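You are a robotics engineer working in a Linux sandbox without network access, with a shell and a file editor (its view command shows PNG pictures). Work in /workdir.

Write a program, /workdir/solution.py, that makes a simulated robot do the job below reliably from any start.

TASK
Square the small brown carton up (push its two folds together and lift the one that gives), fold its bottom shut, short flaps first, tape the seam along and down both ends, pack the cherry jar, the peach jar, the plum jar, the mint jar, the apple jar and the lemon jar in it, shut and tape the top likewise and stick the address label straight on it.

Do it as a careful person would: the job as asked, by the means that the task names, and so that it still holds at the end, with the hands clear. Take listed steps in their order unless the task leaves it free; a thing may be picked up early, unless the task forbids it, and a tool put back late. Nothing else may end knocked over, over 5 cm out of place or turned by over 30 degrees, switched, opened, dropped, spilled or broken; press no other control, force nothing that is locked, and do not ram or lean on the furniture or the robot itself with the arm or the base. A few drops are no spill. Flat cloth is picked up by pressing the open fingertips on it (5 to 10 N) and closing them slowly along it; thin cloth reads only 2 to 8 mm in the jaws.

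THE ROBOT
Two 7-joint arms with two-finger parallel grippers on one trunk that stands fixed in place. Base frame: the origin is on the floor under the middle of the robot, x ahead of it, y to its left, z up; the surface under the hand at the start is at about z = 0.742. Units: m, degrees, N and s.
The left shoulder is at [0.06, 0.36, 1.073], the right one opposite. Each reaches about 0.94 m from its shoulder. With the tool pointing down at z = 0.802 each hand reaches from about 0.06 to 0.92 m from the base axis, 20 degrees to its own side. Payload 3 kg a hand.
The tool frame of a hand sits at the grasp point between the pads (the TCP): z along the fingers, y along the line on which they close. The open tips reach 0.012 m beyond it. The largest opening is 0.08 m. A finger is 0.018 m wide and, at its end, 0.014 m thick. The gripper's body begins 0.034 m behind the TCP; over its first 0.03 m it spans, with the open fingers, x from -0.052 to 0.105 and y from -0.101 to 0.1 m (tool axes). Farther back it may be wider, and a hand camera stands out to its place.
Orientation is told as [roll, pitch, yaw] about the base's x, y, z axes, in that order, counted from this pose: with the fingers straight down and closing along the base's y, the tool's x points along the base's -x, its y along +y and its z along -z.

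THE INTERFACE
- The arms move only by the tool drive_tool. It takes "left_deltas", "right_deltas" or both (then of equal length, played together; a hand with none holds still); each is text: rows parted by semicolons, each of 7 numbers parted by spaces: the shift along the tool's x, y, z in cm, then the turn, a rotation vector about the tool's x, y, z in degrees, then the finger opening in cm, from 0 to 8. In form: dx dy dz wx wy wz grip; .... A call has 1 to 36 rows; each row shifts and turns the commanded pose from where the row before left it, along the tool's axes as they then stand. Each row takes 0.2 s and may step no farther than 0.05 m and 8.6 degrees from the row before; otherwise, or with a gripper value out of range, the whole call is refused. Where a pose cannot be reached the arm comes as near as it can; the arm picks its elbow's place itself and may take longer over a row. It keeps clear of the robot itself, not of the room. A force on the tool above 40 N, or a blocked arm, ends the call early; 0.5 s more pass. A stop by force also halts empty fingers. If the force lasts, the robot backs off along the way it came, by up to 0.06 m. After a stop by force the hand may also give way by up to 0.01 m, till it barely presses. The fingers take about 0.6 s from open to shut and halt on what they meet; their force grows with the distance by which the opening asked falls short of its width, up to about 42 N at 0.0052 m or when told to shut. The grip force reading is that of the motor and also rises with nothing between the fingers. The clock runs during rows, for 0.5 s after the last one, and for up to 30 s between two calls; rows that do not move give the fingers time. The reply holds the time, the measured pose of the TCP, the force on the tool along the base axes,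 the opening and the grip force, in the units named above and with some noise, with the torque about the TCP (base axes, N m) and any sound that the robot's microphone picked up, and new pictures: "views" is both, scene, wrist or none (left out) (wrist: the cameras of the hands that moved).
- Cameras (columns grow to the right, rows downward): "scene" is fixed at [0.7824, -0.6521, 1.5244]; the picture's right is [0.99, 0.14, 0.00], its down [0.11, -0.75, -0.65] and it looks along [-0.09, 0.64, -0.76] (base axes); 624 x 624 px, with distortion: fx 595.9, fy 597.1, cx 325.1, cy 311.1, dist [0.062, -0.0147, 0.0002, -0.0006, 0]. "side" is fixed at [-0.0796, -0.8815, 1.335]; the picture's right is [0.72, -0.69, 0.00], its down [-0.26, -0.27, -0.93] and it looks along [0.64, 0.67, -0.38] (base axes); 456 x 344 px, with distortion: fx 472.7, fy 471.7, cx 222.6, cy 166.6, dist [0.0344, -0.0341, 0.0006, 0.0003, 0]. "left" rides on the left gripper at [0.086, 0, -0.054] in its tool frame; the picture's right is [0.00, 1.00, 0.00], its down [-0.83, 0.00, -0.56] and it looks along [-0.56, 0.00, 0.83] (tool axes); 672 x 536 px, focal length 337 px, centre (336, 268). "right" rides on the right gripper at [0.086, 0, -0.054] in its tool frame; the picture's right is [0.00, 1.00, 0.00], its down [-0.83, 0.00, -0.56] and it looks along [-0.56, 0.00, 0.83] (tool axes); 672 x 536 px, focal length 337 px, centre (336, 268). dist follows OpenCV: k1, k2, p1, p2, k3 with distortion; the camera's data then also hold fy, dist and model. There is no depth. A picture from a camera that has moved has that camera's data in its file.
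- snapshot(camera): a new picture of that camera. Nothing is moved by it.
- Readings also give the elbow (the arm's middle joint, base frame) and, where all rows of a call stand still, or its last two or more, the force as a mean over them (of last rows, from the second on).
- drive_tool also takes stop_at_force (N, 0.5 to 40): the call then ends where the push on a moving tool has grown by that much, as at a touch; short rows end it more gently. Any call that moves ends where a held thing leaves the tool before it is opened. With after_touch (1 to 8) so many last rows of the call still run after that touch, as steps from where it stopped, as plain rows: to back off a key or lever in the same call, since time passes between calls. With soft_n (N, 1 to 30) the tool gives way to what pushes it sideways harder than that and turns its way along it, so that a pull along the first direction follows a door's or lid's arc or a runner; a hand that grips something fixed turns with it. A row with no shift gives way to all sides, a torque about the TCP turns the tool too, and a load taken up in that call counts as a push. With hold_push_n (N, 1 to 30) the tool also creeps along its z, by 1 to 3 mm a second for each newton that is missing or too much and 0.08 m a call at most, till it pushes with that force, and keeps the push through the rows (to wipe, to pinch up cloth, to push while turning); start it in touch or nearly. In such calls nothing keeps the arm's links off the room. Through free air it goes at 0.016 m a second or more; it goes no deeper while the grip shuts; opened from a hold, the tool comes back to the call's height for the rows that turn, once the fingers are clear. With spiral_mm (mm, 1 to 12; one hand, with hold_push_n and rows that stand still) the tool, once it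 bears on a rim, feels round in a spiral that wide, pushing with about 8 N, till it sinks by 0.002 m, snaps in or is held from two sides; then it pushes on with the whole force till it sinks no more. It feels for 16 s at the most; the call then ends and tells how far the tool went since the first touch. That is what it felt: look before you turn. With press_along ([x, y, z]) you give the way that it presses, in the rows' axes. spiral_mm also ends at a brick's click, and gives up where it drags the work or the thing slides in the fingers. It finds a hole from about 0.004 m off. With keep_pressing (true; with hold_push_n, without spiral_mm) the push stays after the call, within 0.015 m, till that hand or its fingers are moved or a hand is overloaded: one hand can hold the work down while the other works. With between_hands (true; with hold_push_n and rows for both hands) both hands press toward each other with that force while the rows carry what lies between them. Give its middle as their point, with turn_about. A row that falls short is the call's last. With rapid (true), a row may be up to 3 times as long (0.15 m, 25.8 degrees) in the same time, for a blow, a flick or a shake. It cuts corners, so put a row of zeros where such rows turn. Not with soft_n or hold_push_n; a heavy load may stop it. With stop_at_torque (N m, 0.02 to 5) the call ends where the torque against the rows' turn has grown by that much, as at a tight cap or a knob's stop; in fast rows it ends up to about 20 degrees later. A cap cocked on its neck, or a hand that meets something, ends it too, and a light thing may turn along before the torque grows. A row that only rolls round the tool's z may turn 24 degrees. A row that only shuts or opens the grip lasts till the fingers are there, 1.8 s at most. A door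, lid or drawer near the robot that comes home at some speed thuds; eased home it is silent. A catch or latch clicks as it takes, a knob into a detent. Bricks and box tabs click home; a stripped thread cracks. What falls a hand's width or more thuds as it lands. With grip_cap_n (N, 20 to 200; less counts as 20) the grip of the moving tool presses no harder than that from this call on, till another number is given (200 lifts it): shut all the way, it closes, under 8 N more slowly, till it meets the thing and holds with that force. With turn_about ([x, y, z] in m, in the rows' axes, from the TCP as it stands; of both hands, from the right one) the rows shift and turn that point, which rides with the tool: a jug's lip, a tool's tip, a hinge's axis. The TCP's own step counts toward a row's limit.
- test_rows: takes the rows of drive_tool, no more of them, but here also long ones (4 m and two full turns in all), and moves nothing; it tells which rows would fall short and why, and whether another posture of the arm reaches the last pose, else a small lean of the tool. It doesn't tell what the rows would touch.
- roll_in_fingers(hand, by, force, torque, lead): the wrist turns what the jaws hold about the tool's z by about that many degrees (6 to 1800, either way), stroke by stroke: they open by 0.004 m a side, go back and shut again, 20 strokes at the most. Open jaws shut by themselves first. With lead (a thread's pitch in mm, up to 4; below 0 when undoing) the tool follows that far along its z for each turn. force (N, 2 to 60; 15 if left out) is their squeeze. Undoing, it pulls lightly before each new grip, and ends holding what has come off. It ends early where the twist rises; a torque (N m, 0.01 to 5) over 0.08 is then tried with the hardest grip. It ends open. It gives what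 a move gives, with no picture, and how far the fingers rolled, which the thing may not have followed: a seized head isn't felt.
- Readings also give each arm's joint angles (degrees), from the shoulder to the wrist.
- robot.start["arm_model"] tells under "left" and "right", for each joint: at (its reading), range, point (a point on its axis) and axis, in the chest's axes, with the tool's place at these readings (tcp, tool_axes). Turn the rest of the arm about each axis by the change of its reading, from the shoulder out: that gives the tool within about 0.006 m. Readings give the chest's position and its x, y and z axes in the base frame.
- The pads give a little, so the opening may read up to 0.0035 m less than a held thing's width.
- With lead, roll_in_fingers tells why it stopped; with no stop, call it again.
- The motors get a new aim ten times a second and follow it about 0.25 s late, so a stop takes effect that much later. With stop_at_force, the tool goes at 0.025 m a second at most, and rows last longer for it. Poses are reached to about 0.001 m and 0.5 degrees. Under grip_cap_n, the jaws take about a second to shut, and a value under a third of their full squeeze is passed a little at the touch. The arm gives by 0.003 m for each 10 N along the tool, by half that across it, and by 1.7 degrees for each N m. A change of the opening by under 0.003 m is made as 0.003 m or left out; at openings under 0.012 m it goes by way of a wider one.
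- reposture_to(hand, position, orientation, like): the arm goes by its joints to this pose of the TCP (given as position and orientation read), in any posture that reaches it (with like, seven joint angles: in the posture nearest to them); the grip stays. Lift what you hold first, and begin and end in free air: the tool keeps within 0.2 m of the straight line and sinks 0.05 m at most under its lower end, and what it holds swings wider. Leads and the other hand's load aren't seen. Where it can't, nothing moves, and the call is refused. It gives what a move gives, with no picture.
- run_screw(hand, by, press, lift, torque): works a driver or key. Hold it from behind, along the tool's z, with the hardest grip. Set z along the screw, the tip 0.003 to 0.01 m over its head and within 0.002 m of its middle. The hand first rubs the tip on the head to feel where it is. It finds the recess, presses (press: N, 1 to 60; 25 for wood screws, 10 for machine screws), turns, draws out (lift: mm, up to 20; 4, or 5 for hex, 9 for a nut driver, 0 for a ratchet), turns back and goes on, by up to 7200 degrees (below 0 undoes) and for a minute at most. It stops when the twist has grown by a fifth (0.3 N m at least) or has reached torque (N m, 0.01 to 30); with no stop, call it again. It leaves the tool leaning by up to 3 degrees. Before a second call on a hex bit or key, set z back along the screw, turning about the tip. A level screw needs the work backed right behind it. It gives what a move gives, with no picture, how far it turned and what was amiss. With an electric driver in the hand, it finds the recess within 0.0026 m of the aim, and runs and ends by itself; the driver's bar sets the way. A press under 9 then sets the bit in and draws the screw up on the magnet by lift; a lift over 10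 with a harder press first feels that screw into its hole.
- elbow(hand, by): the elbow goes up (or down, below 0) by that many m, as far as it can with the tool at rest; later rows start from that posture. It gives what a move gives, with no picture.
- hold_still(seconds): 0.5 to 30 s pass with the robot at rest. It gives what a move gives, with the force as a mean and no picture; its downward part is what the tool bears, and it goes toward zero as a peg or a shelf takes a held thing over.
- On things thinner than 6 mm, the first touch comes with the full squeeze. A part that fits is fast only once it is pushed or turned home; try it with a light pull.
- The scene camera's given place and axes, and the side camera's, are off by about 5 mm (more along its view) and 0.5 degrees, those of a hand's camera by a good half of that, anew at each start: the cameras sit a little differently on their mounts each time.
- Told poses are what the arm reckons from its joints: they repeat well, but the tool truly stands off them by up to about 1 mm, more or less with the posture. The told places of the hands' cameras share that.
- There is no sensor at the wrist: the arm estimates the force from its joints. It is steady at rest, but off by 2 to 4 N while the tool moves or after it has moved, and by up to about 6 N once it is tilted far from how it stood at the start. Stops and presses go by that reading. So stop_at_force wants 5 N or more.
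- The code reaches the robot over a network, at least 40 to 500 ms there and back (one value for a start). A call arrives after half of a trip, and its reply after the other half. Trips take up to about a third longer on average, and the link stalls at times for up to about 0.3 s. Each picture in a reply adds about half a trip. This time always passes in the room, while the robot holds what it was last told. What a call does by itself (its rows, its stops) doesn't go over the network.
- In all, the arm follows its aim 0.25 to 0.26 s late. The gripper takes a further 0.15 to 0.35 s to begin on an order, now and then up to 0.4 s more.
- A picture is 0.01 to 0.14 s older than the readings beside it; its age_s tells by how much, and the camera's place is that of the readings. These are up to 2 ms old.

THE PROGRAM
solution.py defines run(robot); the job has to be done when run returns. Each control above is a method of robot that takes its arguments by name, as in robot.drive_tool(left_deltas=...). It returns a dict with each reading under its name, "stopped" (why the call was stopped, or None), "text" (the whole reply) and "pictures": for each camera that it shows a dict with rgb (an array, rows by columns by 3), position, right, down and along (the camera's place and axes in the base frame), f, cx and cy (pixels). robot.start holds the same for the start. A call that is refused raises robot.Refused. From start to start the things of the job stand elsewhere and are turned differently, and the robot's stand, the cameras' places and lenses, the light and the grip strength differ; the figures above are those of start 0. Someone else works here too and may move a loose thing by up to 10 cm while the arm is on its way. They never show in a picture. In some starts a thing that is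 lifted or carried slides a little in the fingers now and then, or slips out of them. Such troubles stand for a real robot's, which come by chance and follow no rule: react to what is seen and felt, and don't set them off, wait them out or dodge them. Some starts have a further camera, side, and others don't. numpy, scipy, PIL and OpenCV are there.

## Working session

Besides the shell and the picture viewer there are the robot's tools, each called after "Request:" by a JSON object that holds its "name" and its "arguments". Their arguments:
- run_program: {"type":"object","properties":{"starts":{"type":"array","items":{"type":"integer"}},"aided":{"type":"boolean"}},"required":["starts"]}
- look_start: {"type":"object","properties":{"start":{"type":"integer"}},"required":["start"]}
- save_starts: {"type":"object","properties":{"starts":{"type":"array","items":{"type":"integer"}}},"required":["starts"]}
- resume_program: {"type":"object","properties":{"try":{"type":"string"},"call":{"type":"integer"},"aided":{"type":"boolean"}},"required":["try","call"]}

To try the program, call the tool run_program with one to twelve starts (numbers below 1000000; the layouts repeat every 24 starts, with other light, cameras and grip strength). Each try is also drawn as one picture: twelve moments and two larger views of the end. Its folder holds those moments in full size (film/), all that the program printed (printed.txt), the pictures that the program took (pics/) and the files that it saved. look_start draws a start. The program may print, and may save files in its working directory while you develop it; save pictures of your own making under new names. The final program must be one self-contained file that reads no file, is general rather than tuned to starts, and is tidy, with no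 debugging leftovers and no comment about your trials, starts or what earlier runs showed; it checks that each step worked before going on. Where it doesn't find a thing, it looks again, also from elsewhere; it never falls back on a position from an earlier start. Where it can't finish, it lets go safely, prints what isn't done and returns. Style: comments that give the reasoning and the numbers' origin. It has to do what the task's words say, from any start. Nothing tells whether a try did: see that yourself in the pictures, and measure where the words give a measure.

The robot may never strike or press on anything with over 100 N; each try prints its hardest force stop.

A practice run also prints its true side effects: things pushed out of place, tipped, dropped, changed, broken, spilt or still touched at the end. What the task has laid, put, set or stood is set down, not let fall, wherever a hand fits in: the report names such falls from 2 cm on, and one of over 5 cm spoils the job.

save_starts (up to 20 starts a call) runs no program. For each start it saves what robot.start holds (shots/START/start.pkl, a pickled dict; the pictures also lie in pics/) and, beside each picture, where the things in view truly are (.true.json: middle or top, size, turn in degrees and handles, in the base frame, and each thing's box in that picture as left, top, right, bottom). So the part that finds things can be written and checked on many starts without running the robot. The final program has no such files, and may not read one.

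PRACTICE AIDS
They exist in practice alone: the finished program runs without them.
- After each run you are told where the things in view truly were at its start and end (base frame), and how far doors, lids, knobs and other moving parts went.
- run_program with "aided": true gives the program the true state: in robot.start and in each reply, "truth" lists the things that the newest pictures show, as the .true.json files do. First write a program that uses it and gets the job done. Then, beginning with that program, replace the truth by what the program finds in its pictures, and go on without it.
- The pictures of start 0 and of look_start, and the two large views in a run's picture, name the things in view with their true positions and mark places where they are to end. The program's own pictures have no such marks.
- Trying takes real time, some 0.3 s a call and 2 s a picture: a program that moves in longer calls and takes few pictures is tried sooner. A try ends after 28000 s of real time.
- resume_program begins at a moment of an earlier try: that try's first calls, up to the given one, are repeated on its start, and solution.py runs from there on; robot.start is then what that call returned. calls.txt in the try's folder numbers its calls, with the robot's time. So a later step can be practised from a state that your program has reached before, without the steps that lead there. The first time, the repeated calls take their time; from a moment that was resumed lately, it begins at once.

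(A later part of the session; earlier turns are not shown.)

```bash
cd /workdir; cat > tr.py <<'E'
import json,glob,pickle
def truth(i):
    T={}
    for f in glob.glob(f'/workdir/shots/{i}/pics/*.true.json'):
        for t in json.load(open(f))['things']: T[t['name']]=t
    return T
E
python3 -c "
from tr import *
for i in range(24):
    T=truth(i)
    c=T.get('small brown carton',{})
    print(i,'carton',c.get('centre'),c.get('yaw'),'lw',T.get('small brown carton left wall',{}).get('pivot'),T.get('small brown carton left wall',{}).get('axis'), 'gun',[T.get('red tape gun',{}).get(k) for k in ('centre','yaw')],'lab',[T.get('address label',{}).get(k) for k in ('centre','yaw')])
    print('    ',' '.join(n.split()[0]+str(T[n]['centre'][:2]) for n in T if 'jar' in n))
seen=set()
for i in range(24):
    T=truth(i)
    for n in T:
        if n not in seen and ('top' in n or 'gun' in n or 'wall' in n): seen.add(n); print(i,T[n])
"
```

```text
0 carton [0.71, 0.045, 0.744] -90.0 lw [0.71, 0.0, 0.751] [-1.0, 0.0, 0.0] gun [None, None] lab [[0.76, -0.395, 0.817], -90.0]
     cherry[0.645, 0.215] peach[0.736, 0.18] plum[0.809, 0.215] mint[0.636, -0.4] apple[0.667, -0.257] lemon[0.897, -0.303]
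1 carton [0.642, 0.169, 0.744] -77.0 lw [0.652, 0.126, 0.751] [-0.97, -0.23, 0.0] gun [None, None] lab [[0.76, -0.245, 0.817], -90.0]
     cherry[0.625, 0.363] peach[0.72, 0.382] plum[0.796, 0.363] mint[0.663, -0.207] apple[0.765, -0.108] lemon[0.9, -0.147]
2 carton [0.644, 0.107, 0.744] -89.0 lw [0.645, 0.062, 0.751] [-1.0, -0.02, 0.0] gun [None, None] lab [[0.769, -0.336, 0.817], -98.0]
     cherry[0.597, 0.315] peach[0.686, 0.281] plum[0.786, 0.284] mint[0.66, -0.287] apple[0.563, -0.226] lemon[0.804, -0.218]
3 carton [0.699, 0.082, 0.744] -97.0 lw [0.693, 0.037, 0.751] [-0.99, 0.13, 0.0] gun [None, None] lab [[0.731, -0.343, 0.817], -95.0]
     cherry[0.6, 0.291] peach[0.722, 0.243] plum[0.849, 0.288] mint[0.641, -0.232] apple[0.932, -0.306] lemon[0.775, -0.238]
4 carton [0.721, 0.116, 0.744] -90.0 lw [0.722, 0.071, 0.751] [-1.0, -0.01, 0.0] gun [None, None] lab [[0.873, -0.241, 0.817], -92.0]
     cherry[0.621, 0.316] peach[0.725, 0.323] plum[0.802, 0.329] mint[0.759, -0.179] apple[0.653, -0.294] lemon[0.601, -0.168]
5 carton [0.67, 0.028, 0.744] -77.0 lw [0.68, -0.016, 0.751] [-0.98, -0.22, 0.0] gun [None, None] lab [[0.783, -0.394, 0.817], -91.0]
     cherry[0.715, 0.182] peach[0.63, 0.229] plum[0.86, 0.209] mint[0.627, -0.344] apple[0.711, -0.26] lemon[0.79, -0.292]
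6 carton [0.641, 0.176, 0.744] -75.0 lw [0.652, 0.133, 0.751] [-0.97, -0.26, 0.0] gun [None, None] lab [[0.737, -0.234, 0.817], -83.0]
     cherry[0.636, 0.386] peach[0.712, 0.37] plum[0.844, 0.391] mint[0.88, -0.158] apple[0.773, -0.122] lemon[0.632, -0.213]
7 carton None None lw [0.737, 0.144, 0.751] [-0.99, 0.16, 0.0] gun [None, None] lab [[0.767, -0.25, 0.817], -87.0]
     cherry[0.65, 0.376] peach[0.729, 0.355] plum[0.819, 0.377] mint[0.9, -0.191] apple[0.666, -0.093] lemon[0.687, -0.248]
8 carton [0.67, 0.1, 0.744] -91.0 lw [0.669, 0.055, 0.751] [-1.0, 0.01, 0.0] gun [None, None] lab [[0.76, -0.345, 0.817], -90.0]
     cherry[0.638, 0.264] peach[0.716, 0.28] plum[0.801, 0.249] mint[0.634, -0.266] apple[0.747, -0.244] lemon[0.819, -0.215]
9 carton [0.648, 0.099, 0.744] -93.0 lw [0.646, 0.055, 0.751] [-1.0, 0.05, 0.0] gun [None, None] lab [[0.754, -0.35, 0.817], -89.0]
     cherry[0.59, 0.268] peach[0.663, 0.275] plum[0.792, 0.257] mint[0.653, -0.222] apple[0.621, -0.304] lemon[0.728, -0.206]
10 carton [0.66, 0.186, 0.744] -74.0 lw [0.672, 0.142, 0.751] [-0.96, -0.28, 0.0] gun [None, None] lab [[0.871, -0.216, 0.817], -63.0]
     cherry[0.614, 0.363] peach[0.691, 0.346] plum[0.783, 0.356] mint[0.609, -0.121] apple[0.671, -0.212] lemon[0.767, -0.12]
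11 carton [0.71, 0.195, 0.744] -90.0 lw [0.71, 0.15, 0.751] [-1.0, 0.0, 0.0] gun [[0.759, 0.499, 0.771], 10.0] lab [[0.76, -0.245, 0.817], -90.0]
     cherry[0.626, 0.359] peach[0.705, 0.349] plum[0.828, 0.361] mint[0.587, -0.128] apple[0.792, -0.093] lemon[0.622, -0.194]
12 carton None None lw None None gun [None, None] lab [[0.741, -0.209, 0.817], -93.0]
     cherry[0.606, 0.359] peach[0.714, 0.365] plum[0.813, 0.378] mint[0.613, -0.116] apple[0.906, -0.151] lemon[0.654, -0.233]
13 carton [0.701, 0.035, 0.744] -79.0 lw [0.71, -0.009, 0.751] [-0.98, -0.19, 0.0] gun [None, None] lab [[0.846, -0.38, 0.817], -102.0]
     cherry[0.632, 0.225] peach[0.735, 0.199] plum[0.849, 0.212] mint[0.652, -0.318] apple[0.614, -0.409] lemon[0.577, -0.25]
14 carton [0.635, 0.198, 0.744] -80.0 lw [0.643, 0.154, 0.751] [-0.99, -0.17, 0.0] gun [None, None] lab [[0.744, -0.228, 0.817], -95.0]
     cherry[0.614, 0.364] peach[0.7, 0.362] plum[0.796, 0.377] mint[0.678, -0.116] apple[0.596, -0.197] lemon[0.893, -0.171]
15 carton [0.716, 0.075, 0.744] -98.0 lw [0.71, 0.03, 0.751] [-0.99, 0.14, 0.0] gun [[0.799, 0.408, 0.771], 13.0] lab [[0.76, -0.345, 0.817], -90.0]
     cherry[0.644, 0.244] peach[0.715, 0.25] plum[0.807, 0.246] mint[0.658, -0.206] apple[0.616, -0.326] lemon[0.793, -0.223]
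16 carton [0.662, 0.195, 0.744] -73.0 lw [0.675, 0.152, 0.751] [-0.95, -0.3, 0.0] gun [None, None] lab [[0.759, -0.227, 0.817], -88.0]
     cherry[0.611, 0.385] peach[0.686, 0.349] plum[0.812, 0.409] mint[0.704, -0.116] apple[0.601, -0.138] lemon[0.596, -0.259]
17 carton [0.719, 0.103, 0.744] -98.0 lw [0.713, 0.058, 0.751] [-0.99, 0.13, 0.0] gun [None, None] lab [[0.836, -0.332, 0.817], -91.0]
     cherry[0.639, 0.272] peach[0.741, 0.273] plum[0.837, 0.29] mint[0.673, -0.331] apple[0.716, -0.208] lemon[0.797, -0.214]
18 carton [0.71, 0.195, 0.744] -90.0 lw [0.71, 0.15, 0.751] [-1.0, 0.0, 0.0] gun [None, None] lab [[0.76, -0.245, 0.817], -90.0]
     cherry[0.604, 0.365] peach[0.727, 0.365] plum[0.809, 0.365] mint[0.887, -0.178] apple[0.645, -0.244] lemon[0.569, -0.163]
19 carton None None lw [0.657, 0.035, 0.751] [-1.0, 0.06, 0.0] gun [None, None] lab [[0.892, -0.333, 0.817], -64.0]
     cherry[0.656, 0.253] peach[0.755, 0.27] plum[0.895, 0.249] mint[0.591, -0.202] apple[0.689, -0.201] lemon[0.779, -0.286]
20 carton None None lw None None gun [None, None] lab [[0.757, -0.335, 0.817], -90.0]
     cherry[0.628, 0.261] peach[0.729, 0.295] plum[0.823, 0.292] mint[0.674, -0.364] apple[0.633, -0.207] lemon[0.755, -0.215]
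21 carton [0.71, 0.195, 0.744] -90.0 lw [0.71, 0.15, 0.751] [-1.0, 0.0, 0.0] gun [[0.759, 0.499, 0.771], 10.0] lab [[0.76, -0.245, 0.817], -90.0]
     cherry[0.625, 0.345] peach[0.727, 0.365] plum[0.809, 0.365] mint[0.622, -0.149] apple[0.613, -0.232] lemon[0.731, -0.11]
22 carton None None lw [0.716, 0.051, 0.751] [-1.0, 0.02, 0.0] gun [None, None] lab [[0.841, -0.287, 0.817], -96.0]
     cherry[0.606, 0.252] peach[0.68, 0.242] plum[0.764, 0.249] mint[0.665, -0.329] apple[0.703, -0.209] lemon[0.633, -0.226]
23 carton [0.71, 0.095, 0.744] -90.0 lw None None gun [None, None] lab [[0.76, -0.345, 0.817], -90.0]
     cherry[0.607, 0.237] peach[0.727, 0.265] plum[0.809, 0.265] mint[0.635, -0.288] apple[0.727, -0.23] lemon[0.809, -0.23]
0 {'name': 'small brown carton left wall', 'centre': [0.71, 0.075, 0.75], 'moves': 'turns', 'axis': [-1.0, 0.0, 0.0], 'pivot': [0.71, 0.0, 0.751], 'now': 2.0, 'shut_open': [90.0, 0.0], 'box': [176, 251, 295, 303]}
0 {'name': 'small brown carton right wall', 'centre': [0.71, -0.135, 0.746], 'moves': 'turns', 'axis': [-1.0, 0.0, 0.0], 'pivot': [0.71, -0.06, 0.745], 'now': 2.0, 'shut_open': [90.0, 0.0]}
1 {'name': 'small brown carton back wall', 'centre': [0.676, 0.023, 0.753], 'moves': 'turns', 'axis': [-0.97, -0.23, 0.0], 'pivot': [0.701, -0.079, 0.751], 'now': 178.0, 'shut_open': [90.0, 0.0], 'box': [39, 260, 209, 337]}
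2 {'name': 'small brown carton left top flap', 'centre': [0.723, 0.139, 0.75], 'handles': [[0.753, 0.139, 0.75]], 'moves': 'turns', 'axis': [-0.02, 1.0, -0.03], 'pivot': [0.685, 0.138, 0.75], 'now': 0.0, 'shut_open': [90.0, 0.0], 'box': [227, 268, 344, 318]}
2 {'name': 'small brown carton front top flap', 'centre': [0.728, 0.109, 0.744], 'handles': [[0.757, 0.109, 0.744]], 'moves': 'turns', 'axis': [0.02, -1.0, 0.0], 'pivot': [0.689, 0.108, 0.744], 'now': 0.0, 'shut_open': [90.0, 0.0], 'box': [224, 273, 344, 316]}
11 {'name': 'red tape gun', 'centre': [0.759, 0.499, 0.771], 'size': [0.307, 0.125, 0.058], 'yaw': 10.0, 'tilt': 0, 'foot_top_z': [0.742, 0.8], 'handles': [[0.67, 0.465, 0.771]], 'box': [386, 234, 486, 440]}
12 {'name': 'small brown carton right top flap', 'centre': [0.736, -0.043, 0.746], 'handles': [[0.765, -0.052, 0.746]], 'moves': 'turns', 'axis': [-0.31, -0.95, 0.03], 'pivot': [0.7, -0.031, 0.746], 'now': -0.0, 'shut_open': [90.0, 0.0]}
12 {'name': 'small brown carton back top flap', 'centre': [0.749, -0.015, 0.753], 'handles': [[0.778, -0.025, 0.753]], 'moves': 'turns', 'axis': [0.31, 0.95, 0.0], 'pivot': [0.713, -0.004, 0.753], 'now': 0.0, 'shut_open': [90.0, 0.0], 'box': [76, 316, 220, 376]}
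```

```bash
cd /workdir; cat > lib0.py <<'E'
import numpy as np, cv2, time, pickle, json
from scipy.spatial.transform import Rotation as Rot
R0=np.diag([-1.,1.,-1.])
def rpy(r,p,y): return Rot.from_euler('xyz',[r,p,y],degrees=True).as_matrix()@R0
def to_rpy(R): return Rot.from_matrix(R@R0.T).as_euler('xyz',degrees=True)
class Bot:
    def __init__(s,robot):
        s.r=robot; s.last=robot.start; s.grip={h:min(8.0,robot.start[h+'_opening']*100) for h in('left','right')}
    def pose(s,h): return np.array(s.last[h+'_position']),rpy(*s.last[h+'_orientation'])
    def rows(s,p0,R0_,p1,R1,g,step=0.04,ang=8.0,n=None):
        rv=Rot.from_matrix(R0_.T@R1).as_rotvec()
        n=n or max(1,int(np.ceil(max(np.linalg.norm(p1-p0)/step,np.degrees(np.linalg.norm(rv))/ang))))
        out=[];R=R0_
        for i in range(n):
            d=R.T@(p1-p0)/n
            out.append([*(d*100),*np.degrees(rv/n),g]); R=R@Rot.from_rotvec(rv/n).as_matrix()
        return out
    def move(s,h,p=None,R=None,g=None,step=0.04,**kw):
        p0,Ra=s.pose(h)
        if g is not None: s.grip[h]=g
        rows=s.rows(p0,Ra,p0 if p is None else np.array(p,float),Ra if R is None else R,s.grip[h],step)
        for i in range(0,len(rows),36):
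            s.last=s.r.drive_tool(**{h+'_deltas':'; '.join(' '.join('%.4f'%v for v in r) for r in rows[i:i+36])},**kw)
            if s.last['stopped']: break
        print(h,s.last[h+'_position'],s.last[h+'_orientation'],s.last[h+'_wrist_force'],s.last[h+'_joint angles'],s.last['stopped'])
        return s.last
E
cat lib0.py > solution.py; cat >> solution.py <<'E'
def run(robot):
    b=Bot(robot)
    print([m for m in dir(robot) if not m.startswith('_')])
    r=b.move('left',[0.72,0.0,1.0],rpy(0,-25,0),views='wrist')
    print(r['text']); print(r.keys())
    b.move('left',[0.80,0.07,0.95],rpy(0,-25,0),views='wrist')
    b.move('left',[0.80,-0.08,0.95],rpy(0,-25,0),views='wrist')
    b.move('left',[0.80,-0.0,0.86],rpy(0,-20,0),views='wrist')
    b.move('left',[0.70,0.1,1.0],rpy(0,0,0))
    b.move('left',[0.70,0.35,0.93],rpy(0,20,0),views='wrist')
    b.move('left',[0.80,0.35,0.88],rpy(0,20,0),views='wrist')
    b.move('left',[0.80,0.25,0.88],rpy(0,0,90),views='wrist')
    b.move('left',[0.86,0.33,0.86],rpy(0,0,90),views='wrist')
    b.move('left',[0.60,0.35,0.85],rpy(0,-20,0),views='wrist')
    b.move('right',[0.72,-0.39,0.92],rpy(0,20,0),views='wrist')
    b.move('right',[0.66,-0.39,0.86],rpy(0,-20,0),views='wrist')
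    b.move('right',[0.72,-0.47,0.87],rpy(0,0,90),views='wrist')
    r=robot.snapshot(camera='scene'); print(r.keys(), r['text'])
    r=robot.test_rows(left_deltas='0 0 -10 0 0 0 8; -60 0 0 0 0 0 8'); print(r)
E
```

```text
(no output)
```

Request:
{"name": "run_program", "arguments": {"starts": [0], "aided": true}}

```text
start 0: the program ran to its end; ended at 30 s after 15 calls; force stops 0; side effects: none; picture: runs/003_start0/film.png
truly, at the start (base frame, m): small brown carton middle [0.71, 0.045, 0.744], turned -90.0 degrees; cherry jar middle [0.645, 0.215, 0.77], turned -105.0 degrees; small brown carton inside top [0.67, 0.045, 0.82], turned -90.0 degrees; peach jar middle [0.736, 0.18, 0.77], turned -87.0 degrees; plum jar middle [0.809, 0.215, 0.77], turned -91.0 degrees; mint jar middle [0.636, -0.4, 0.77], turned -87.0 degrees; apple jar middle [0.667, -0.257, 0.77], turned -166.0 degrees; lemon jar middle [0.897, -0.303, 0.77], turned -11.0 degrees; address label middle [0.76, -0.395, 0.817], turned -90.0 degrees; small brown carton left bottom flap middle [0.63, 0.075, 0.75], turned to 0.0 degrees (shut 90.0, open 0.0); small brown carton front bottom flap middle [0.626, 0.045, 0.744], turned to 0.0 degrees (shut 90.0, open 0.0); small brown carton right bottom flap middle [0.63, -0.135, 0.746], turned to -0.0 degrees (shut 90.0, open 0.0); small brown carton back bottom flap middle [0.626, -0.105, 0.753], turned to 0.0 degrees (shut 90.0, open 0.0); small brown carton left wall middle [0.71, 0.075, 0.75], turned to 2.0 degrees (shut 90.0, open 0.0); label feeder middle [0.786, -0.395, 0.779], turned -90.0 degrees; small brown carton right wall middle [0.71, -0.135, 0.746], turned to 2.0 degrees (shut 90.0, open 0.0)
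truly, at the end (base frame, m): small brown carton middle [0.71, 0.045, 0.744], turned -90.0 degrees; cherry jar middle [0.645, 0.215, 0.77], turned -105.0 degrees; small brown carton inside top [0.67, 0.045, 0.82], turned -90.0 degrees; peach jar middle [0.736, 0.18, 0.77], turned -87.0 degrees; plum jar middle [0.809, 0.215, 0.77], turned -91.0 degrees; mint jar middle [0.636, -0.4, 0.77], turned -87.0 degrees; apple jar middle [0.667, -0.257, 0.77], turned -166.0 degrees; lemon jar middle [0.897, -0.303, 0.77], turned -11.0 degrees; address label middle [0.76, -0.395, 0.817], turned -90.0 degrees; label feeder middle [0.786, -0.395, 0.779], turned -90.0 degrees; red tape gun middle [0.759, 0.349, 0.771], turned 10.0 degrees; small brown carton left bottom flap middle [0.63, 0.075, 0.75], turned to 0.0 degrees (shut 90.0, open 0.0); small brown carton left wall middle [0.71, 0.075, 0.75], turned to 2.0 degrees (shut 90.0, open 0.0); small brown carton front bottom flap middle [0.626, 0.045, 0.744], turned to 0.0 degrees (shut 90.0, open 0.0); small brown carton left top flap middle [0.79, 0.075, 0.75], turned to 0.0 degrees (shut 90.0, open 0.0); small yellow t-shirt middle [0.821, -0.785, 0.744], its own corners (two of the hem, then the upper outer ends) [[0.59, -0.618, 0.744], [0.59, -0.951, 0.744], [0.936, -1.037, 0.745], [0.936, -0.533, 0.745]], the middle of its top edge [1.024, -0.785, 0.744], 100% lying open
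truly, parts that move: small brown carton left bottom flap turns from 90 (shut) to 0 (open) degrees: 0 at the start, 0 to 0 on the way, 0 at the end; small brown carton front bottom flap turns from 90 (shut) to 0 (open) degrees: 0 at the start, 0 to 0 on the way, 0 at the end; small brown carton right bottom flap turns from 90 (shut) to 0 (open) degrees: -0 at the start, -0 to -0 on the way, -0 at the end; small brown carton back bottom flap turns from 90 (shut) to 0 (open) degrees: 0 at the start, 0 to 0 on the way, 0 at the end; small brown carton left wall turns from 90 (shut) to 0 (open) degrees: 2 at the start, 2 to 2 on the way, 2 at the end; small brown carton right wall turns from 90 (shut) to 0 (open) degrees: 2 at the start, 2 to 2 on the way, 2 at the end; small brown carton back wall turns from 90 (shut) to 0 (open) degrees: 178 at the start, 178 to 178 on the way, 178 at the end; small brown carton left top flap turns from 90 (shut) to 0 (open) degrees: 0 at the start, 0 to 0 on the way, 0 at the end
all brown carton inside', 'top': [0.67, 0.045, 0.82], 'size': [0.198, 0.138], 'yaw': -90.0}, {'name': 'peach jar', 'centre': [0.736, 0.18, 0.77], 'size': [0.046, 0.046, 0.056], 'yaw': -87.0, 'tilt': 0, 'foot_top_z': [0.742, 0.798]}, {'name': 'plum jar', 'centre': [0.809, 0.215, 0.77], 'size': [0.046, 0.046, 0.056], 'yaw': -91.0, 'tilt': 0, 'foot_top_z': [0.742, 0.798]}, {'name': 'mint jar', 'centre': [0.636, -0.4, 0.77], 'size': [0.046, 0.046, 0.056], 'yaw': -87.0, 'tilt': 0, 'foot_top_z': [0.742, 0.798]}, {'name': 'apple jar', 'centre': [0.667, -0.257, 0.77], 'size': [0.046, 0.046, 0.056], 'yaw': -166.0, 'tilt': 0, 'foot_top_z': [0.742, 0.798]}, {'name': 'lemon jar', 'centre': [0.897, -0.303, 0.77], 'size': [0.046, 0.046, 0.056], 'yaw': -11.0, 'tilt': 0, 'foot_top_z':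 [0.742, 0.798]}, {'name': 'address label', 'centre': [0.76, -0.395, 0.817], 'size': [0.076, 0.114, 0.0], 'yaw': -90.0, 'tilt': 0, 'foot_top_z': [0.816, 0.818]}, {'name': 'label feeder', 'centre': [0.786, -0.395, 0.779], 'size': [0.12, 0.118, 0.075], 'yaw': -90.0, 'tilt': 0, 'foot_top_z': [0.742, 0.817]}, {'name': 'red tape gun', 'centre': [0.759, 0.349, 0.771], 'size': [0.307, 0.125, 0.058], 'yaw': 10.0, 'tilt': 0, 'foot_top_z': [0.742, 0.8], 'handles': [[0.67, 0.316, 0.771]]}, {'name': 'small brown carton left bottom flap', 'centre': [0.63, 0.075, 0.75], 'handles': [[0.6, 0.051, 0.751]], 'moves': 'turns', 'axis': [0.0, -1.0, 0.03], 'pivot': [0.668, 0.075, 0.75], 'now': 0.0, 'shut_open': [90.0, 0.0]}, {'name': 'small brown carton left wall', 'centre': [0.71, 0.075, 0.75], 'moves': 'turns', 'axis': [-1.0, 0.0, 0.0], 'pivot': [0.71, 0.0, 0.751], 'now': 2.0, 'shut_open': [90.0, 0.0]}, {'name': 'small brown carton front bottom flap', 'centre': [0.626, 0.045, 0.744], 'handles': [[0.596, 0.079, 0.744]], 'moves': 'turns', 'axis': [0.0, 1.0, 0.0], 'pivot': [0.664, 0.045, 0.744], 'now': 0.0, 'shut_open': [90.0, 0.0]}, {'name': 'small brown carton left top flap', 'centre': [0.79, 0.075, 0.75], 'handles': [[0.82, 0.075, 0.75]], 'moves': 'turns', 'axis': [0.0, 1.0, -0.03], 'pivot': [0.752, 0.075, 0.75], 'now': 0.0, 'shut_open': [90.0, 0.0]}, {'name': 'small yellow t-shirt', 'centre': [0.821, -0.785, 0.744], 'corners': [[0.59, -0.951, 0.744], [0.936, -1.037, 0.745], [0.936, -0.533, 0.745], [0.59, -0.618, 0.744]], 'top_z': 0.75, 'own_corners': [[0.59, -0.618, 0.744], [0.59, -0.951, 0.744], [0.936, -1.037, 0.745], [0.936, -0.533, 0.745]], 'lies_open': 1.0, 'neck': [1.024, -0.785, 0.744]}], 'pictures': {}}
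```

```bash
cd /workdir; ls runs/003_start0 runs/003_start0/pics; cut -c1-400 runs/003_start0/printed.txt | head -70; cut -c1-200 runs/003_start0/calls.txt
```

```text
runs/003_start0:
calls.txt
film
film.png
pics
printed.txt
solution.py

runs/003_start0/pics:
000_left.json
000_left.png
000_right.json
000_right.png
000_scene.json
000_scene.png
000_side.json
000_side.png
001_left.json
001_left.png
002_left.json
002_left.png
003_left.json
003_left.png
005_left.json
005_left.png
007_left.json
007_left.png
009_left.json
009_left.png
010_left.json
010_left.png
011_left.json
011_left.png
013_left.json
013_left.png
014_right.json
014_right.png
016_right.json
016_right.png
017_right.json
017_right.png
019_scene.json
019_scene.png
['Refused', 'start']
left [0.7198, -0.0001, 1.0004] [0.3, -24.9, -0.1] [-1.5, 1.6, 0.0] [25.7, 30.4, 5.2, 93.0, -24.9, 37.4, 46.9] None
clock: 2.2
left_position: [0.7198, -0.0001, 1.0004]
left_orientation: [0.3, -24.9, -0.1]
left_wrist_force: [-1.5, 1.6, 0.0]
left_torque: [-0.3, 0.21, 0.02]
left_opening: 0.08
left_grip_force: 0.0
left_joint angles: [25.7, 30.4, 5.2, 93.0, -24.9, 37.4, 46.9]
left_elbow: [0.2647, 0.253, 1.3039]
right_position: [0.5522, -0.3039, 1.0776]
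right_orientation: [0.0, 0.0, 0.0]
right_wrist_force: [0.5, 1.7, -0.3]
right_torque: [-0.23, 0.1, -0.08]
right_opening: 0.08
right_grip_force: 0.1
right_joint angles: [2.4, -9.1, 3.9, 128.1, 0.7, 61.0, 6.0]
right_elbow: [0.0909, -0.353, 1.3982]
left joints allow a turn about the tool's z of: [270.0, -110.0]
chest position: [-0.0002, 0.0001, 1.0729]
chest axes: [[1.0, -0.0001, 0.0001], [0.0001, 1.0, 0.0], [-0.0001, 0.0, 1.0]]
dict_keys(['stopped', 'text', 'clock', 'left_position', 'left_orientation', 'left_wrist_force', 'left_torque', 'left_opening', 'left_grip_force', 'left_joint angles', 'left_elbow', 'right_position', 'right_orientation', 'right_wrist_force', 'right_torque', 'right_opening', 'right_grip_force', 'right_joint angles', 'right_elbow', "left joints allow a turn about the tool's z of", 'chest position', '
left [0.8001, 0.0697, 0.9502] [-0.4, -24.9, 0.0] [0.0, 0.6, -1.2] [18.0, 41.5, 5.3, 82.8, -21.6, 34.0, 36.9] None
left [0.8001, -0.0799, 0.9494] [0.0, -25.2, 0.2] [0.7, 1.2, 1.0] [30.9, 60.3, 3.8, 49.0, -21.4, 50.9, 43.1] None
left [0.801, -0.0004, 0.8611] [-0.1, -20.3, -0.4] [-1.1, 0.9, -0.3] [23.7, 57.7, 5.0, 65.6, -20.1, 39.9, 38.9] None
left [0.7, 0.0987, 0.9988] [0.3, 0.3, 0.4] [-2.2, 1.7, -0.8] [12.0, 29.7, 12.7, 88.1, -7.2, 63.4, 26.7] None
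left [0.7005, 0.3508, 0.9306] [-0.3, 19.8, -0.2] [-1.1, 1.0, -1.2] [-6.1, 36.9, 8.8, 83.7, -4.5, 79.6, 3.4] None
left [0.7899, 0.3493, 0.884] [0.3, 19.9, 0.1] [-1.7, 1.8, -0.4] [-1.4, 70.0, 6.8, 31.6, -6.0, 98.5, 2.2] None
left [0.8004, 0.2505, 0.8808] [0.3, 0.2, 90.1] [-1.6, 0.9, -0.7] [12.8, 48.7, -6.4, 73.3, 5.9, 58.5, 95.6] None
left [0.8595, 0.3298, 0.8609] [-0.2, 0.1, 89.8] [0.0, 0.8, -1.0] [5.0, 66.7, -6.6, 43.7, 6.5, 69.7, 90.0] None
left [0.6, 0.3493, 0.8504] [0.2, -20.2, 0.1] [1.3, 2.1, 0.3] [-4.7, 18.5, 2.5, 141.0, -20.1, 0.4, 17.7] None
right [0.7192, -0.3908, 0.9204] [0.0, 19.9, -0.2] [0.0, 1.4, -0.7] [-2.4, 41.4, -0.1, 77.0, -0.7, 81.5, -2.0] None
right [0.6609, -0.3905, 0.8589] [0.0, -19.8, 0.1] [-0.5, -0.3, -2.7] [-4.8, 23.6, 2.0, 129.6, 2.1, 7.1, -5.3] None
right [0.7199, -0.4692, 0.8708] [-0.1, 0.0, 90.2] [0.0, 0.8, -1.8] [-28.0, 36.8, 21.0, 99.0, -17.1, 47.3, -89.3] None
dict_keys(['stopped', 'text', 'taken', 'truth', 'pictures']) taken
{'stopped': None, 'text': 'left hand would fall short: row 2 (row 2: the arm is stretched; short by 0.23 m and 0.0 degrees; no clear posture reaches the last pose from here)', 'left hand would fall short': 'row 2 (row 2: the arm is stretched; short by 0.23 m and 0.0 degrees; no clear posture reaches the last pose from here)', 'truth': [{'name': 'small brown carton', 'centre': [0.71, 0.045, 0.744],
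1 2.2 s drive_tool
2 3.5 s drive_tool
3 5.3 s drive_tool
4 6.6 s drive_tool
5 9.0 s drive_tool
6 11.1 s drive_tool
7 12.8 s drive_tool
8 15.9 s drive_tool
9 17.9 s drive_tool
10 21.2 s drive_tool
11 24.0 s drive_tool
12 26.4 s drive_tool
13 29.6 s drive_tool
14 29.8 s snapshot
15 30.0 s test_rows
```

```bash
cd /workdir; cat > mont.py <<'E'
import sys,cv2,numpy as np,os
def mont(files,out,cols=3,scale=1.0,rot=False):
    ims=[]
    for f in files:
        m=cv2.imread(f) if isinstance(f,str) else f
        if rot: m=cv2.rotate(m,cv2.ROTATE_180)
        if scale!=1: m=cv2.resize(m,None,fx=scale,fy=scale,interpolation=cv2.INTER_AREA if scale<1 else cv2.INTER_CUBIC)
        m=m.copy()
        if isinstance(f,str): cv2.putText(m,os.path.basename(f)[:-4],(4,16),0,0.55,(0,255,255),2)
        ims.append(m)
    H=max(m.shape[0] for m in ims);W=max(m.shape[1] for m in ims)
    ims=[cv2.copyMakeBorder(m,0,H-m.shape[0],0,W-m.shape[1],0) for m in ims]
    while len(ims)%cols: ims.append(np.zeros_like(ims[0]))
    cv2.imwrite(out,np.vstack([np.hstack(ims[i:i+cols]) for i in range(0,len(ims),cols)]))
if __name__=='__main__':
    import argparse
    a=argparse.ArgumentParser();a.add_argument('files',nargs='+');a.add_argument('-o',default='/workdir/v/m.png');a.add_argument('-c',type=int,default=3);a.add_argument('-s',type=float,default=1);a.add_argument('-r',action='store_true')
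    a=a.parse_args();mont(a.files,a.o,a.c,a.s,a.r)
E
P=runs/003_start0/pics; python3 mont.py -r -c 2 -s 1.4 $P/001_left.png $P/002_left.png $P/003_left.png $P/005_left.png -o v/a.png;  python3 mont.py -r -c 3 $P/007_left.png $P/009_left.png $P/010_left.png $P/011_left.png $P/013_left.png $P/014_right.png $P/016_right.png $P/017_right.png -o v/b.png
```

```text
(no output)
```

View /workdir/v/a.png

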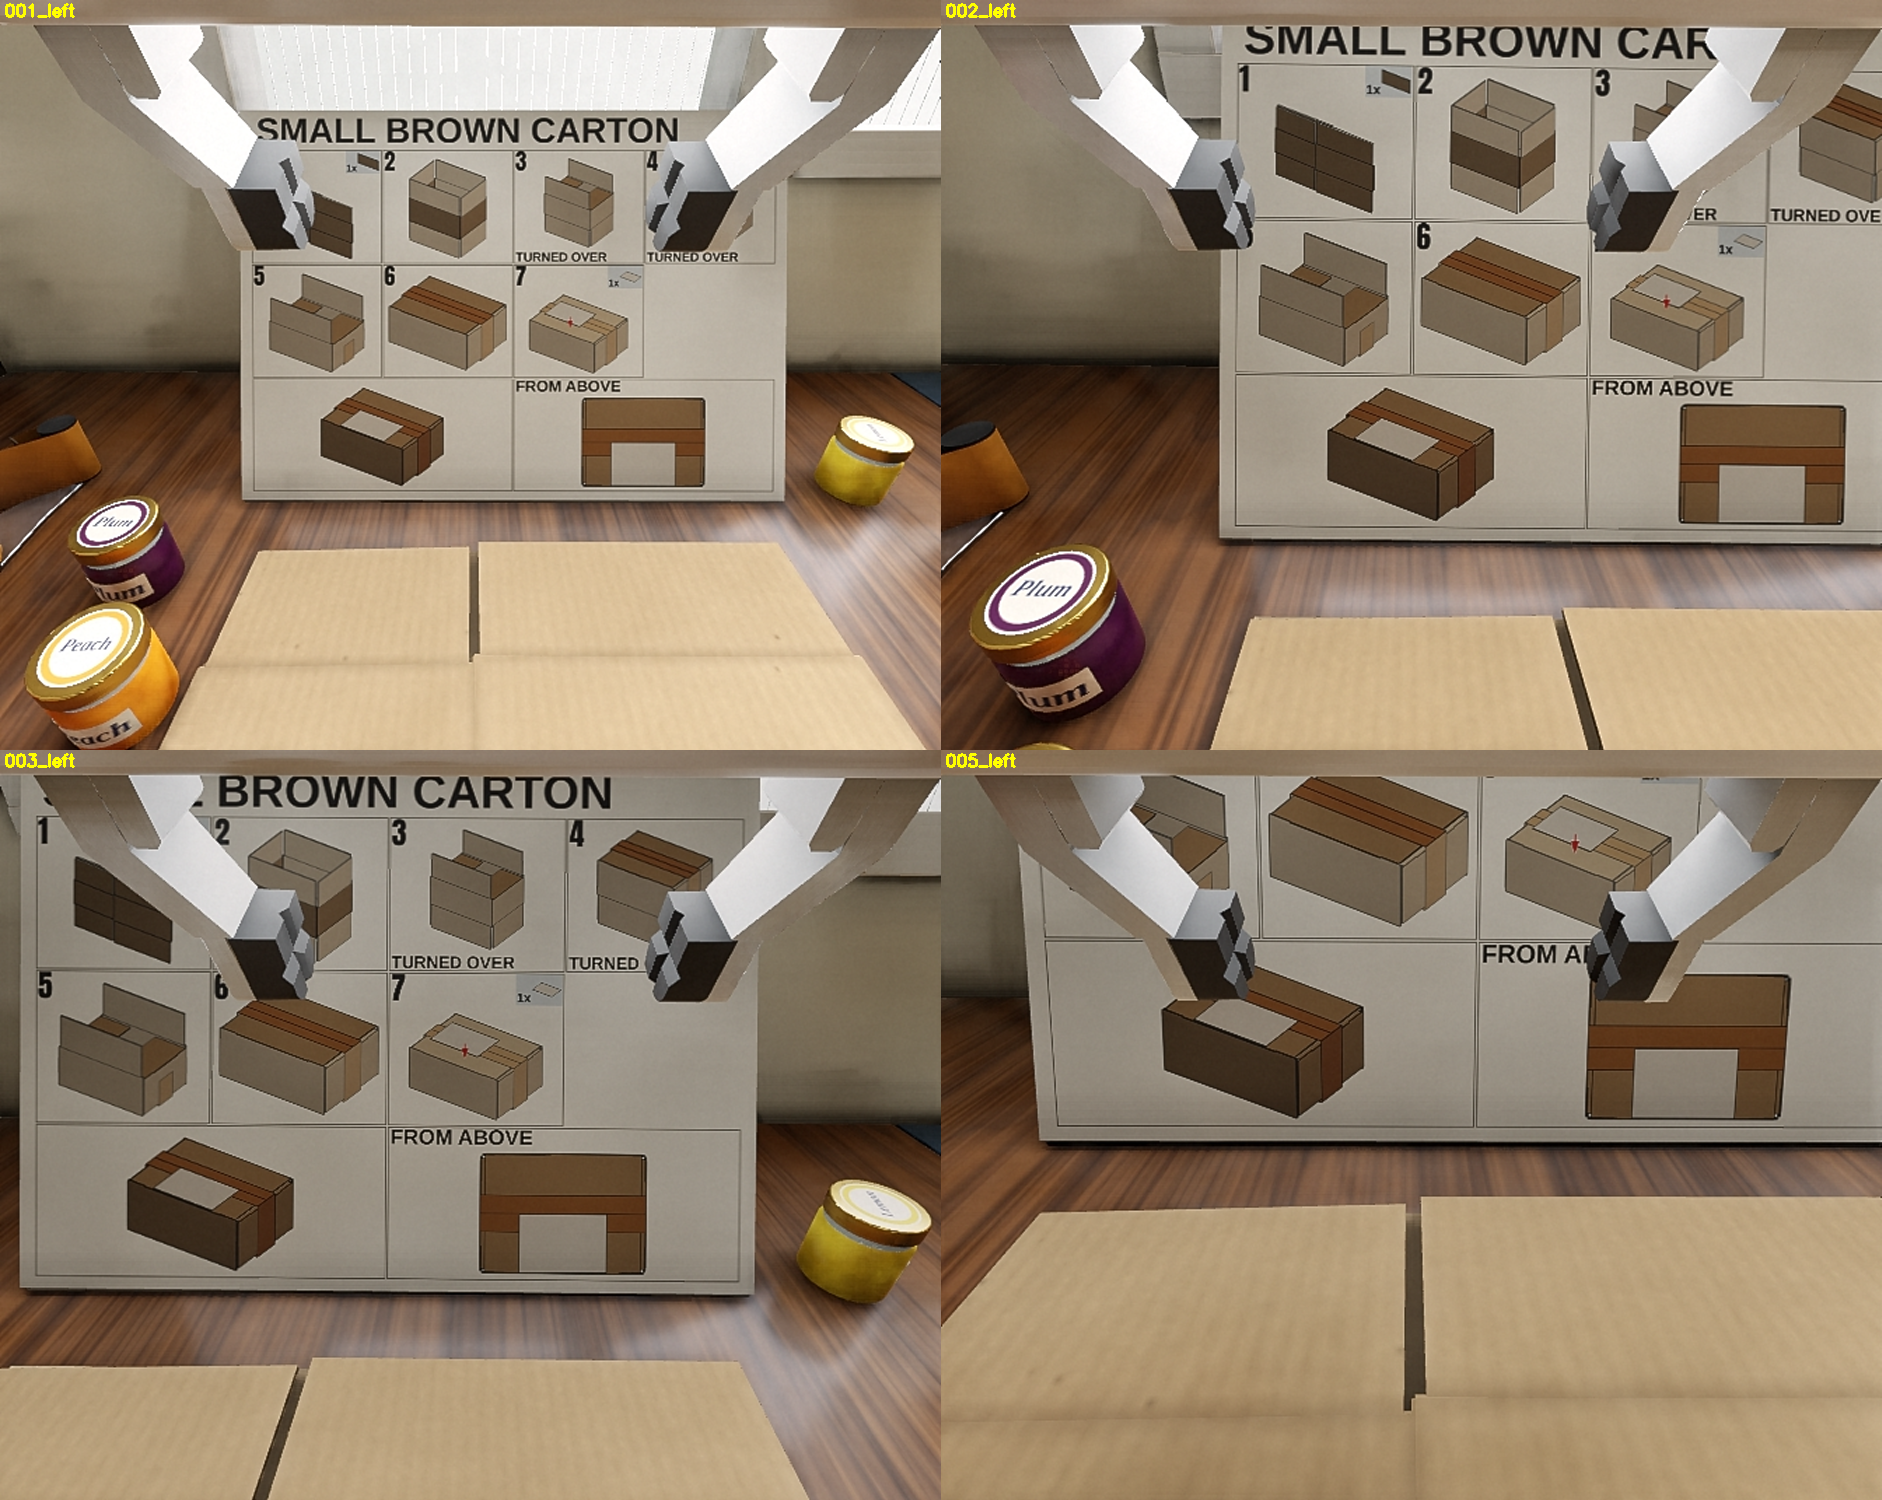

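View /workdir/v/b.png

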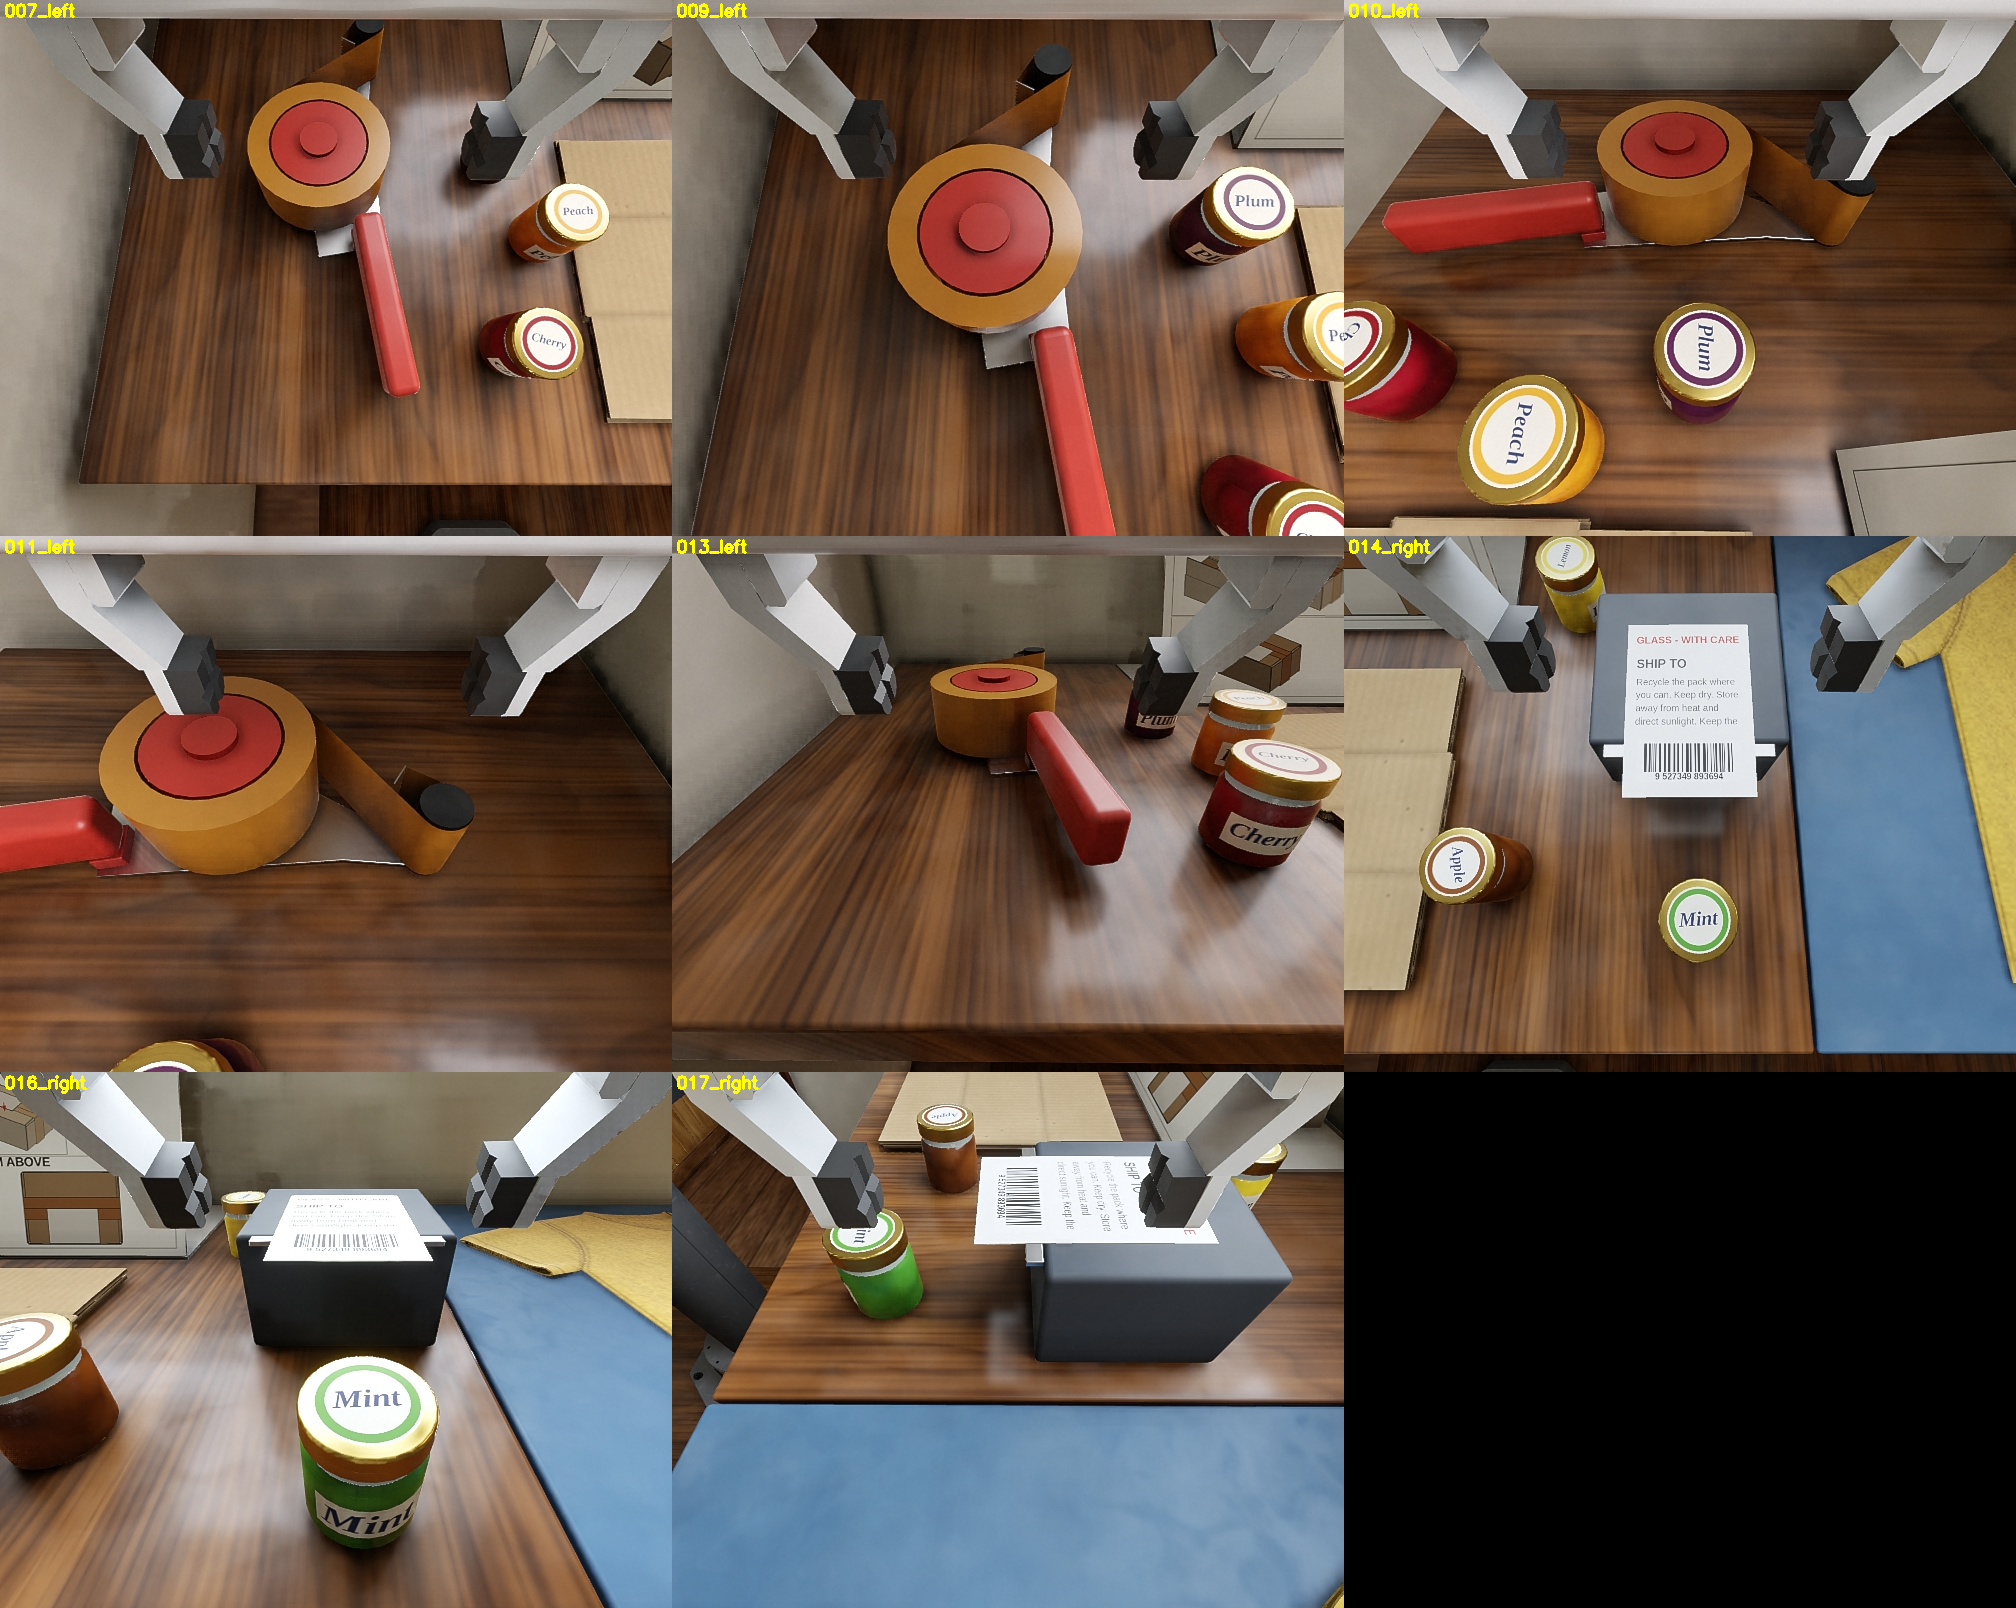

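```bash
cd /workdir; cat > vt.py <<'E'
import numpy as np, cv2, json, pickle, glob
def load(path):
    path=path.replace('.png','').replace('.json','')
    c=json.load(open(path+'.json'))
    c={k:(np.array(v,float) if isinstance(v,list) else v) for k,v in c.items()}
    c['rgb']=cv2.imread(path+'.png')[:,:,::-1].copy()
    return c
def proj(c,P):
    P=np.asarray(P,float); d=P-c['position']
    z=d@c['along']; x=d@c['right']/z; y=d@c['down']/z
    if 'dist' in c:
        k1,k2,p1,p2,k3=c['dist']; r2=x*x+y*y; s=1+k1*r2+k2*r2*r2+k3*r2**3
        x,y=x*s+2*p1*x*y+p2*(r2+2*x*x), y*s+p1*(r2+2*y*y)+2*p2*x*y
    uv=np.stack([c['cx']+c['f']*x,c['cy']+c.get('fy',c['f'])*y],-1)
    uv[z<0.01]=-1e4
    return uv
def ray(c,uv):
    uv=np.asarray(uv,float)
    x=(uv[...,0]-c['cx'])/c['f']; y=(uv[...,1]-c['cy'])/c.get('fy',c['f'])
    if 'dist' in c:
        k1,k2,p1,p2,k3=c['dist']; x0,y0=x,y
        for _ in range(6):
            r2=x*x+y*y; s=1+k1*r2+k2*r2*r2+k3*r2**3
            x=(x0-2*p1*x*y-p2*(r2+2*x*x))/s; y=(y0-p1*(r2+2*y*y)-2*p2*x*y)/s
    return x[...,None]*c['right']+y[...,None]*c['down']+c['along']
def onz(c,uv,z):
    d=ray(c,uv); t=(z-c['position'][2])/d[...,2]
    return c['position']+t[...,None]*d
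def tri(obs):
    A=np.zeros((3,3));b=np.zeros(3)
    for c,uv in obs:
        d=ray(c,uv);d/=np.linalg.norm(d);M=np.eye(3)-np.outer(d,d);A+=M;b+=M@c['position']
    return np.linalg.solve(A,b)
def ortho(c,z,x0,x1,y0,y1,res=0.001,grid=0.1):
    xs=np.arange(x1,x0,-res); ys=np.arange(y1,y0,-res)
    P=np.stack([*np.meshgrid(xs,ys,indexing='ij'),np.full((len(xs),len(ys)),z)],-1)
    uv=proj(c,P).astype(np.float32)
    m=cv2.remap(c['rgb'][:,:,::-1].copy(),uv[...,0],uv[...,1],cv2.INTER_LINEAR)
    if grid:
        for x in np.arange(np.ceil(x0/grid)*grid,x1,grid):
            r=int(round((x1-x)/res)); m[r:r+1,::3]=(255,255,0); cv2.putText(m,'%.2f'%x,(0,r),0,0.4,(0,255,255),1)
        for y in np.arange(np.ceil(y0/grid)*grid,y1,grid):
            r=int(round((y1-y)/res)); m[::3,r:r+1]=(255,255,0); cv2.putText(m,'%.2f'%y,(r,12),0,0.4,(0,255,255),1)
    return m
E
python3 -c "
from vt import *
rows=[]
for s in (0,11,19):
    rows.append(np.hstack([ortho(load(f'shots/{s}/pics/000_{c}'),0.742,0.4,1.3,*yy,res=0.002) for c,yy in(('left',(-0.3,0.9)),('right',(-0.9,0.3)),('scene',(-0.6,0.8)))]))
cv2.imwrite('v/a.png',np.vstack(rows))
"
```

```text
(no output)
```

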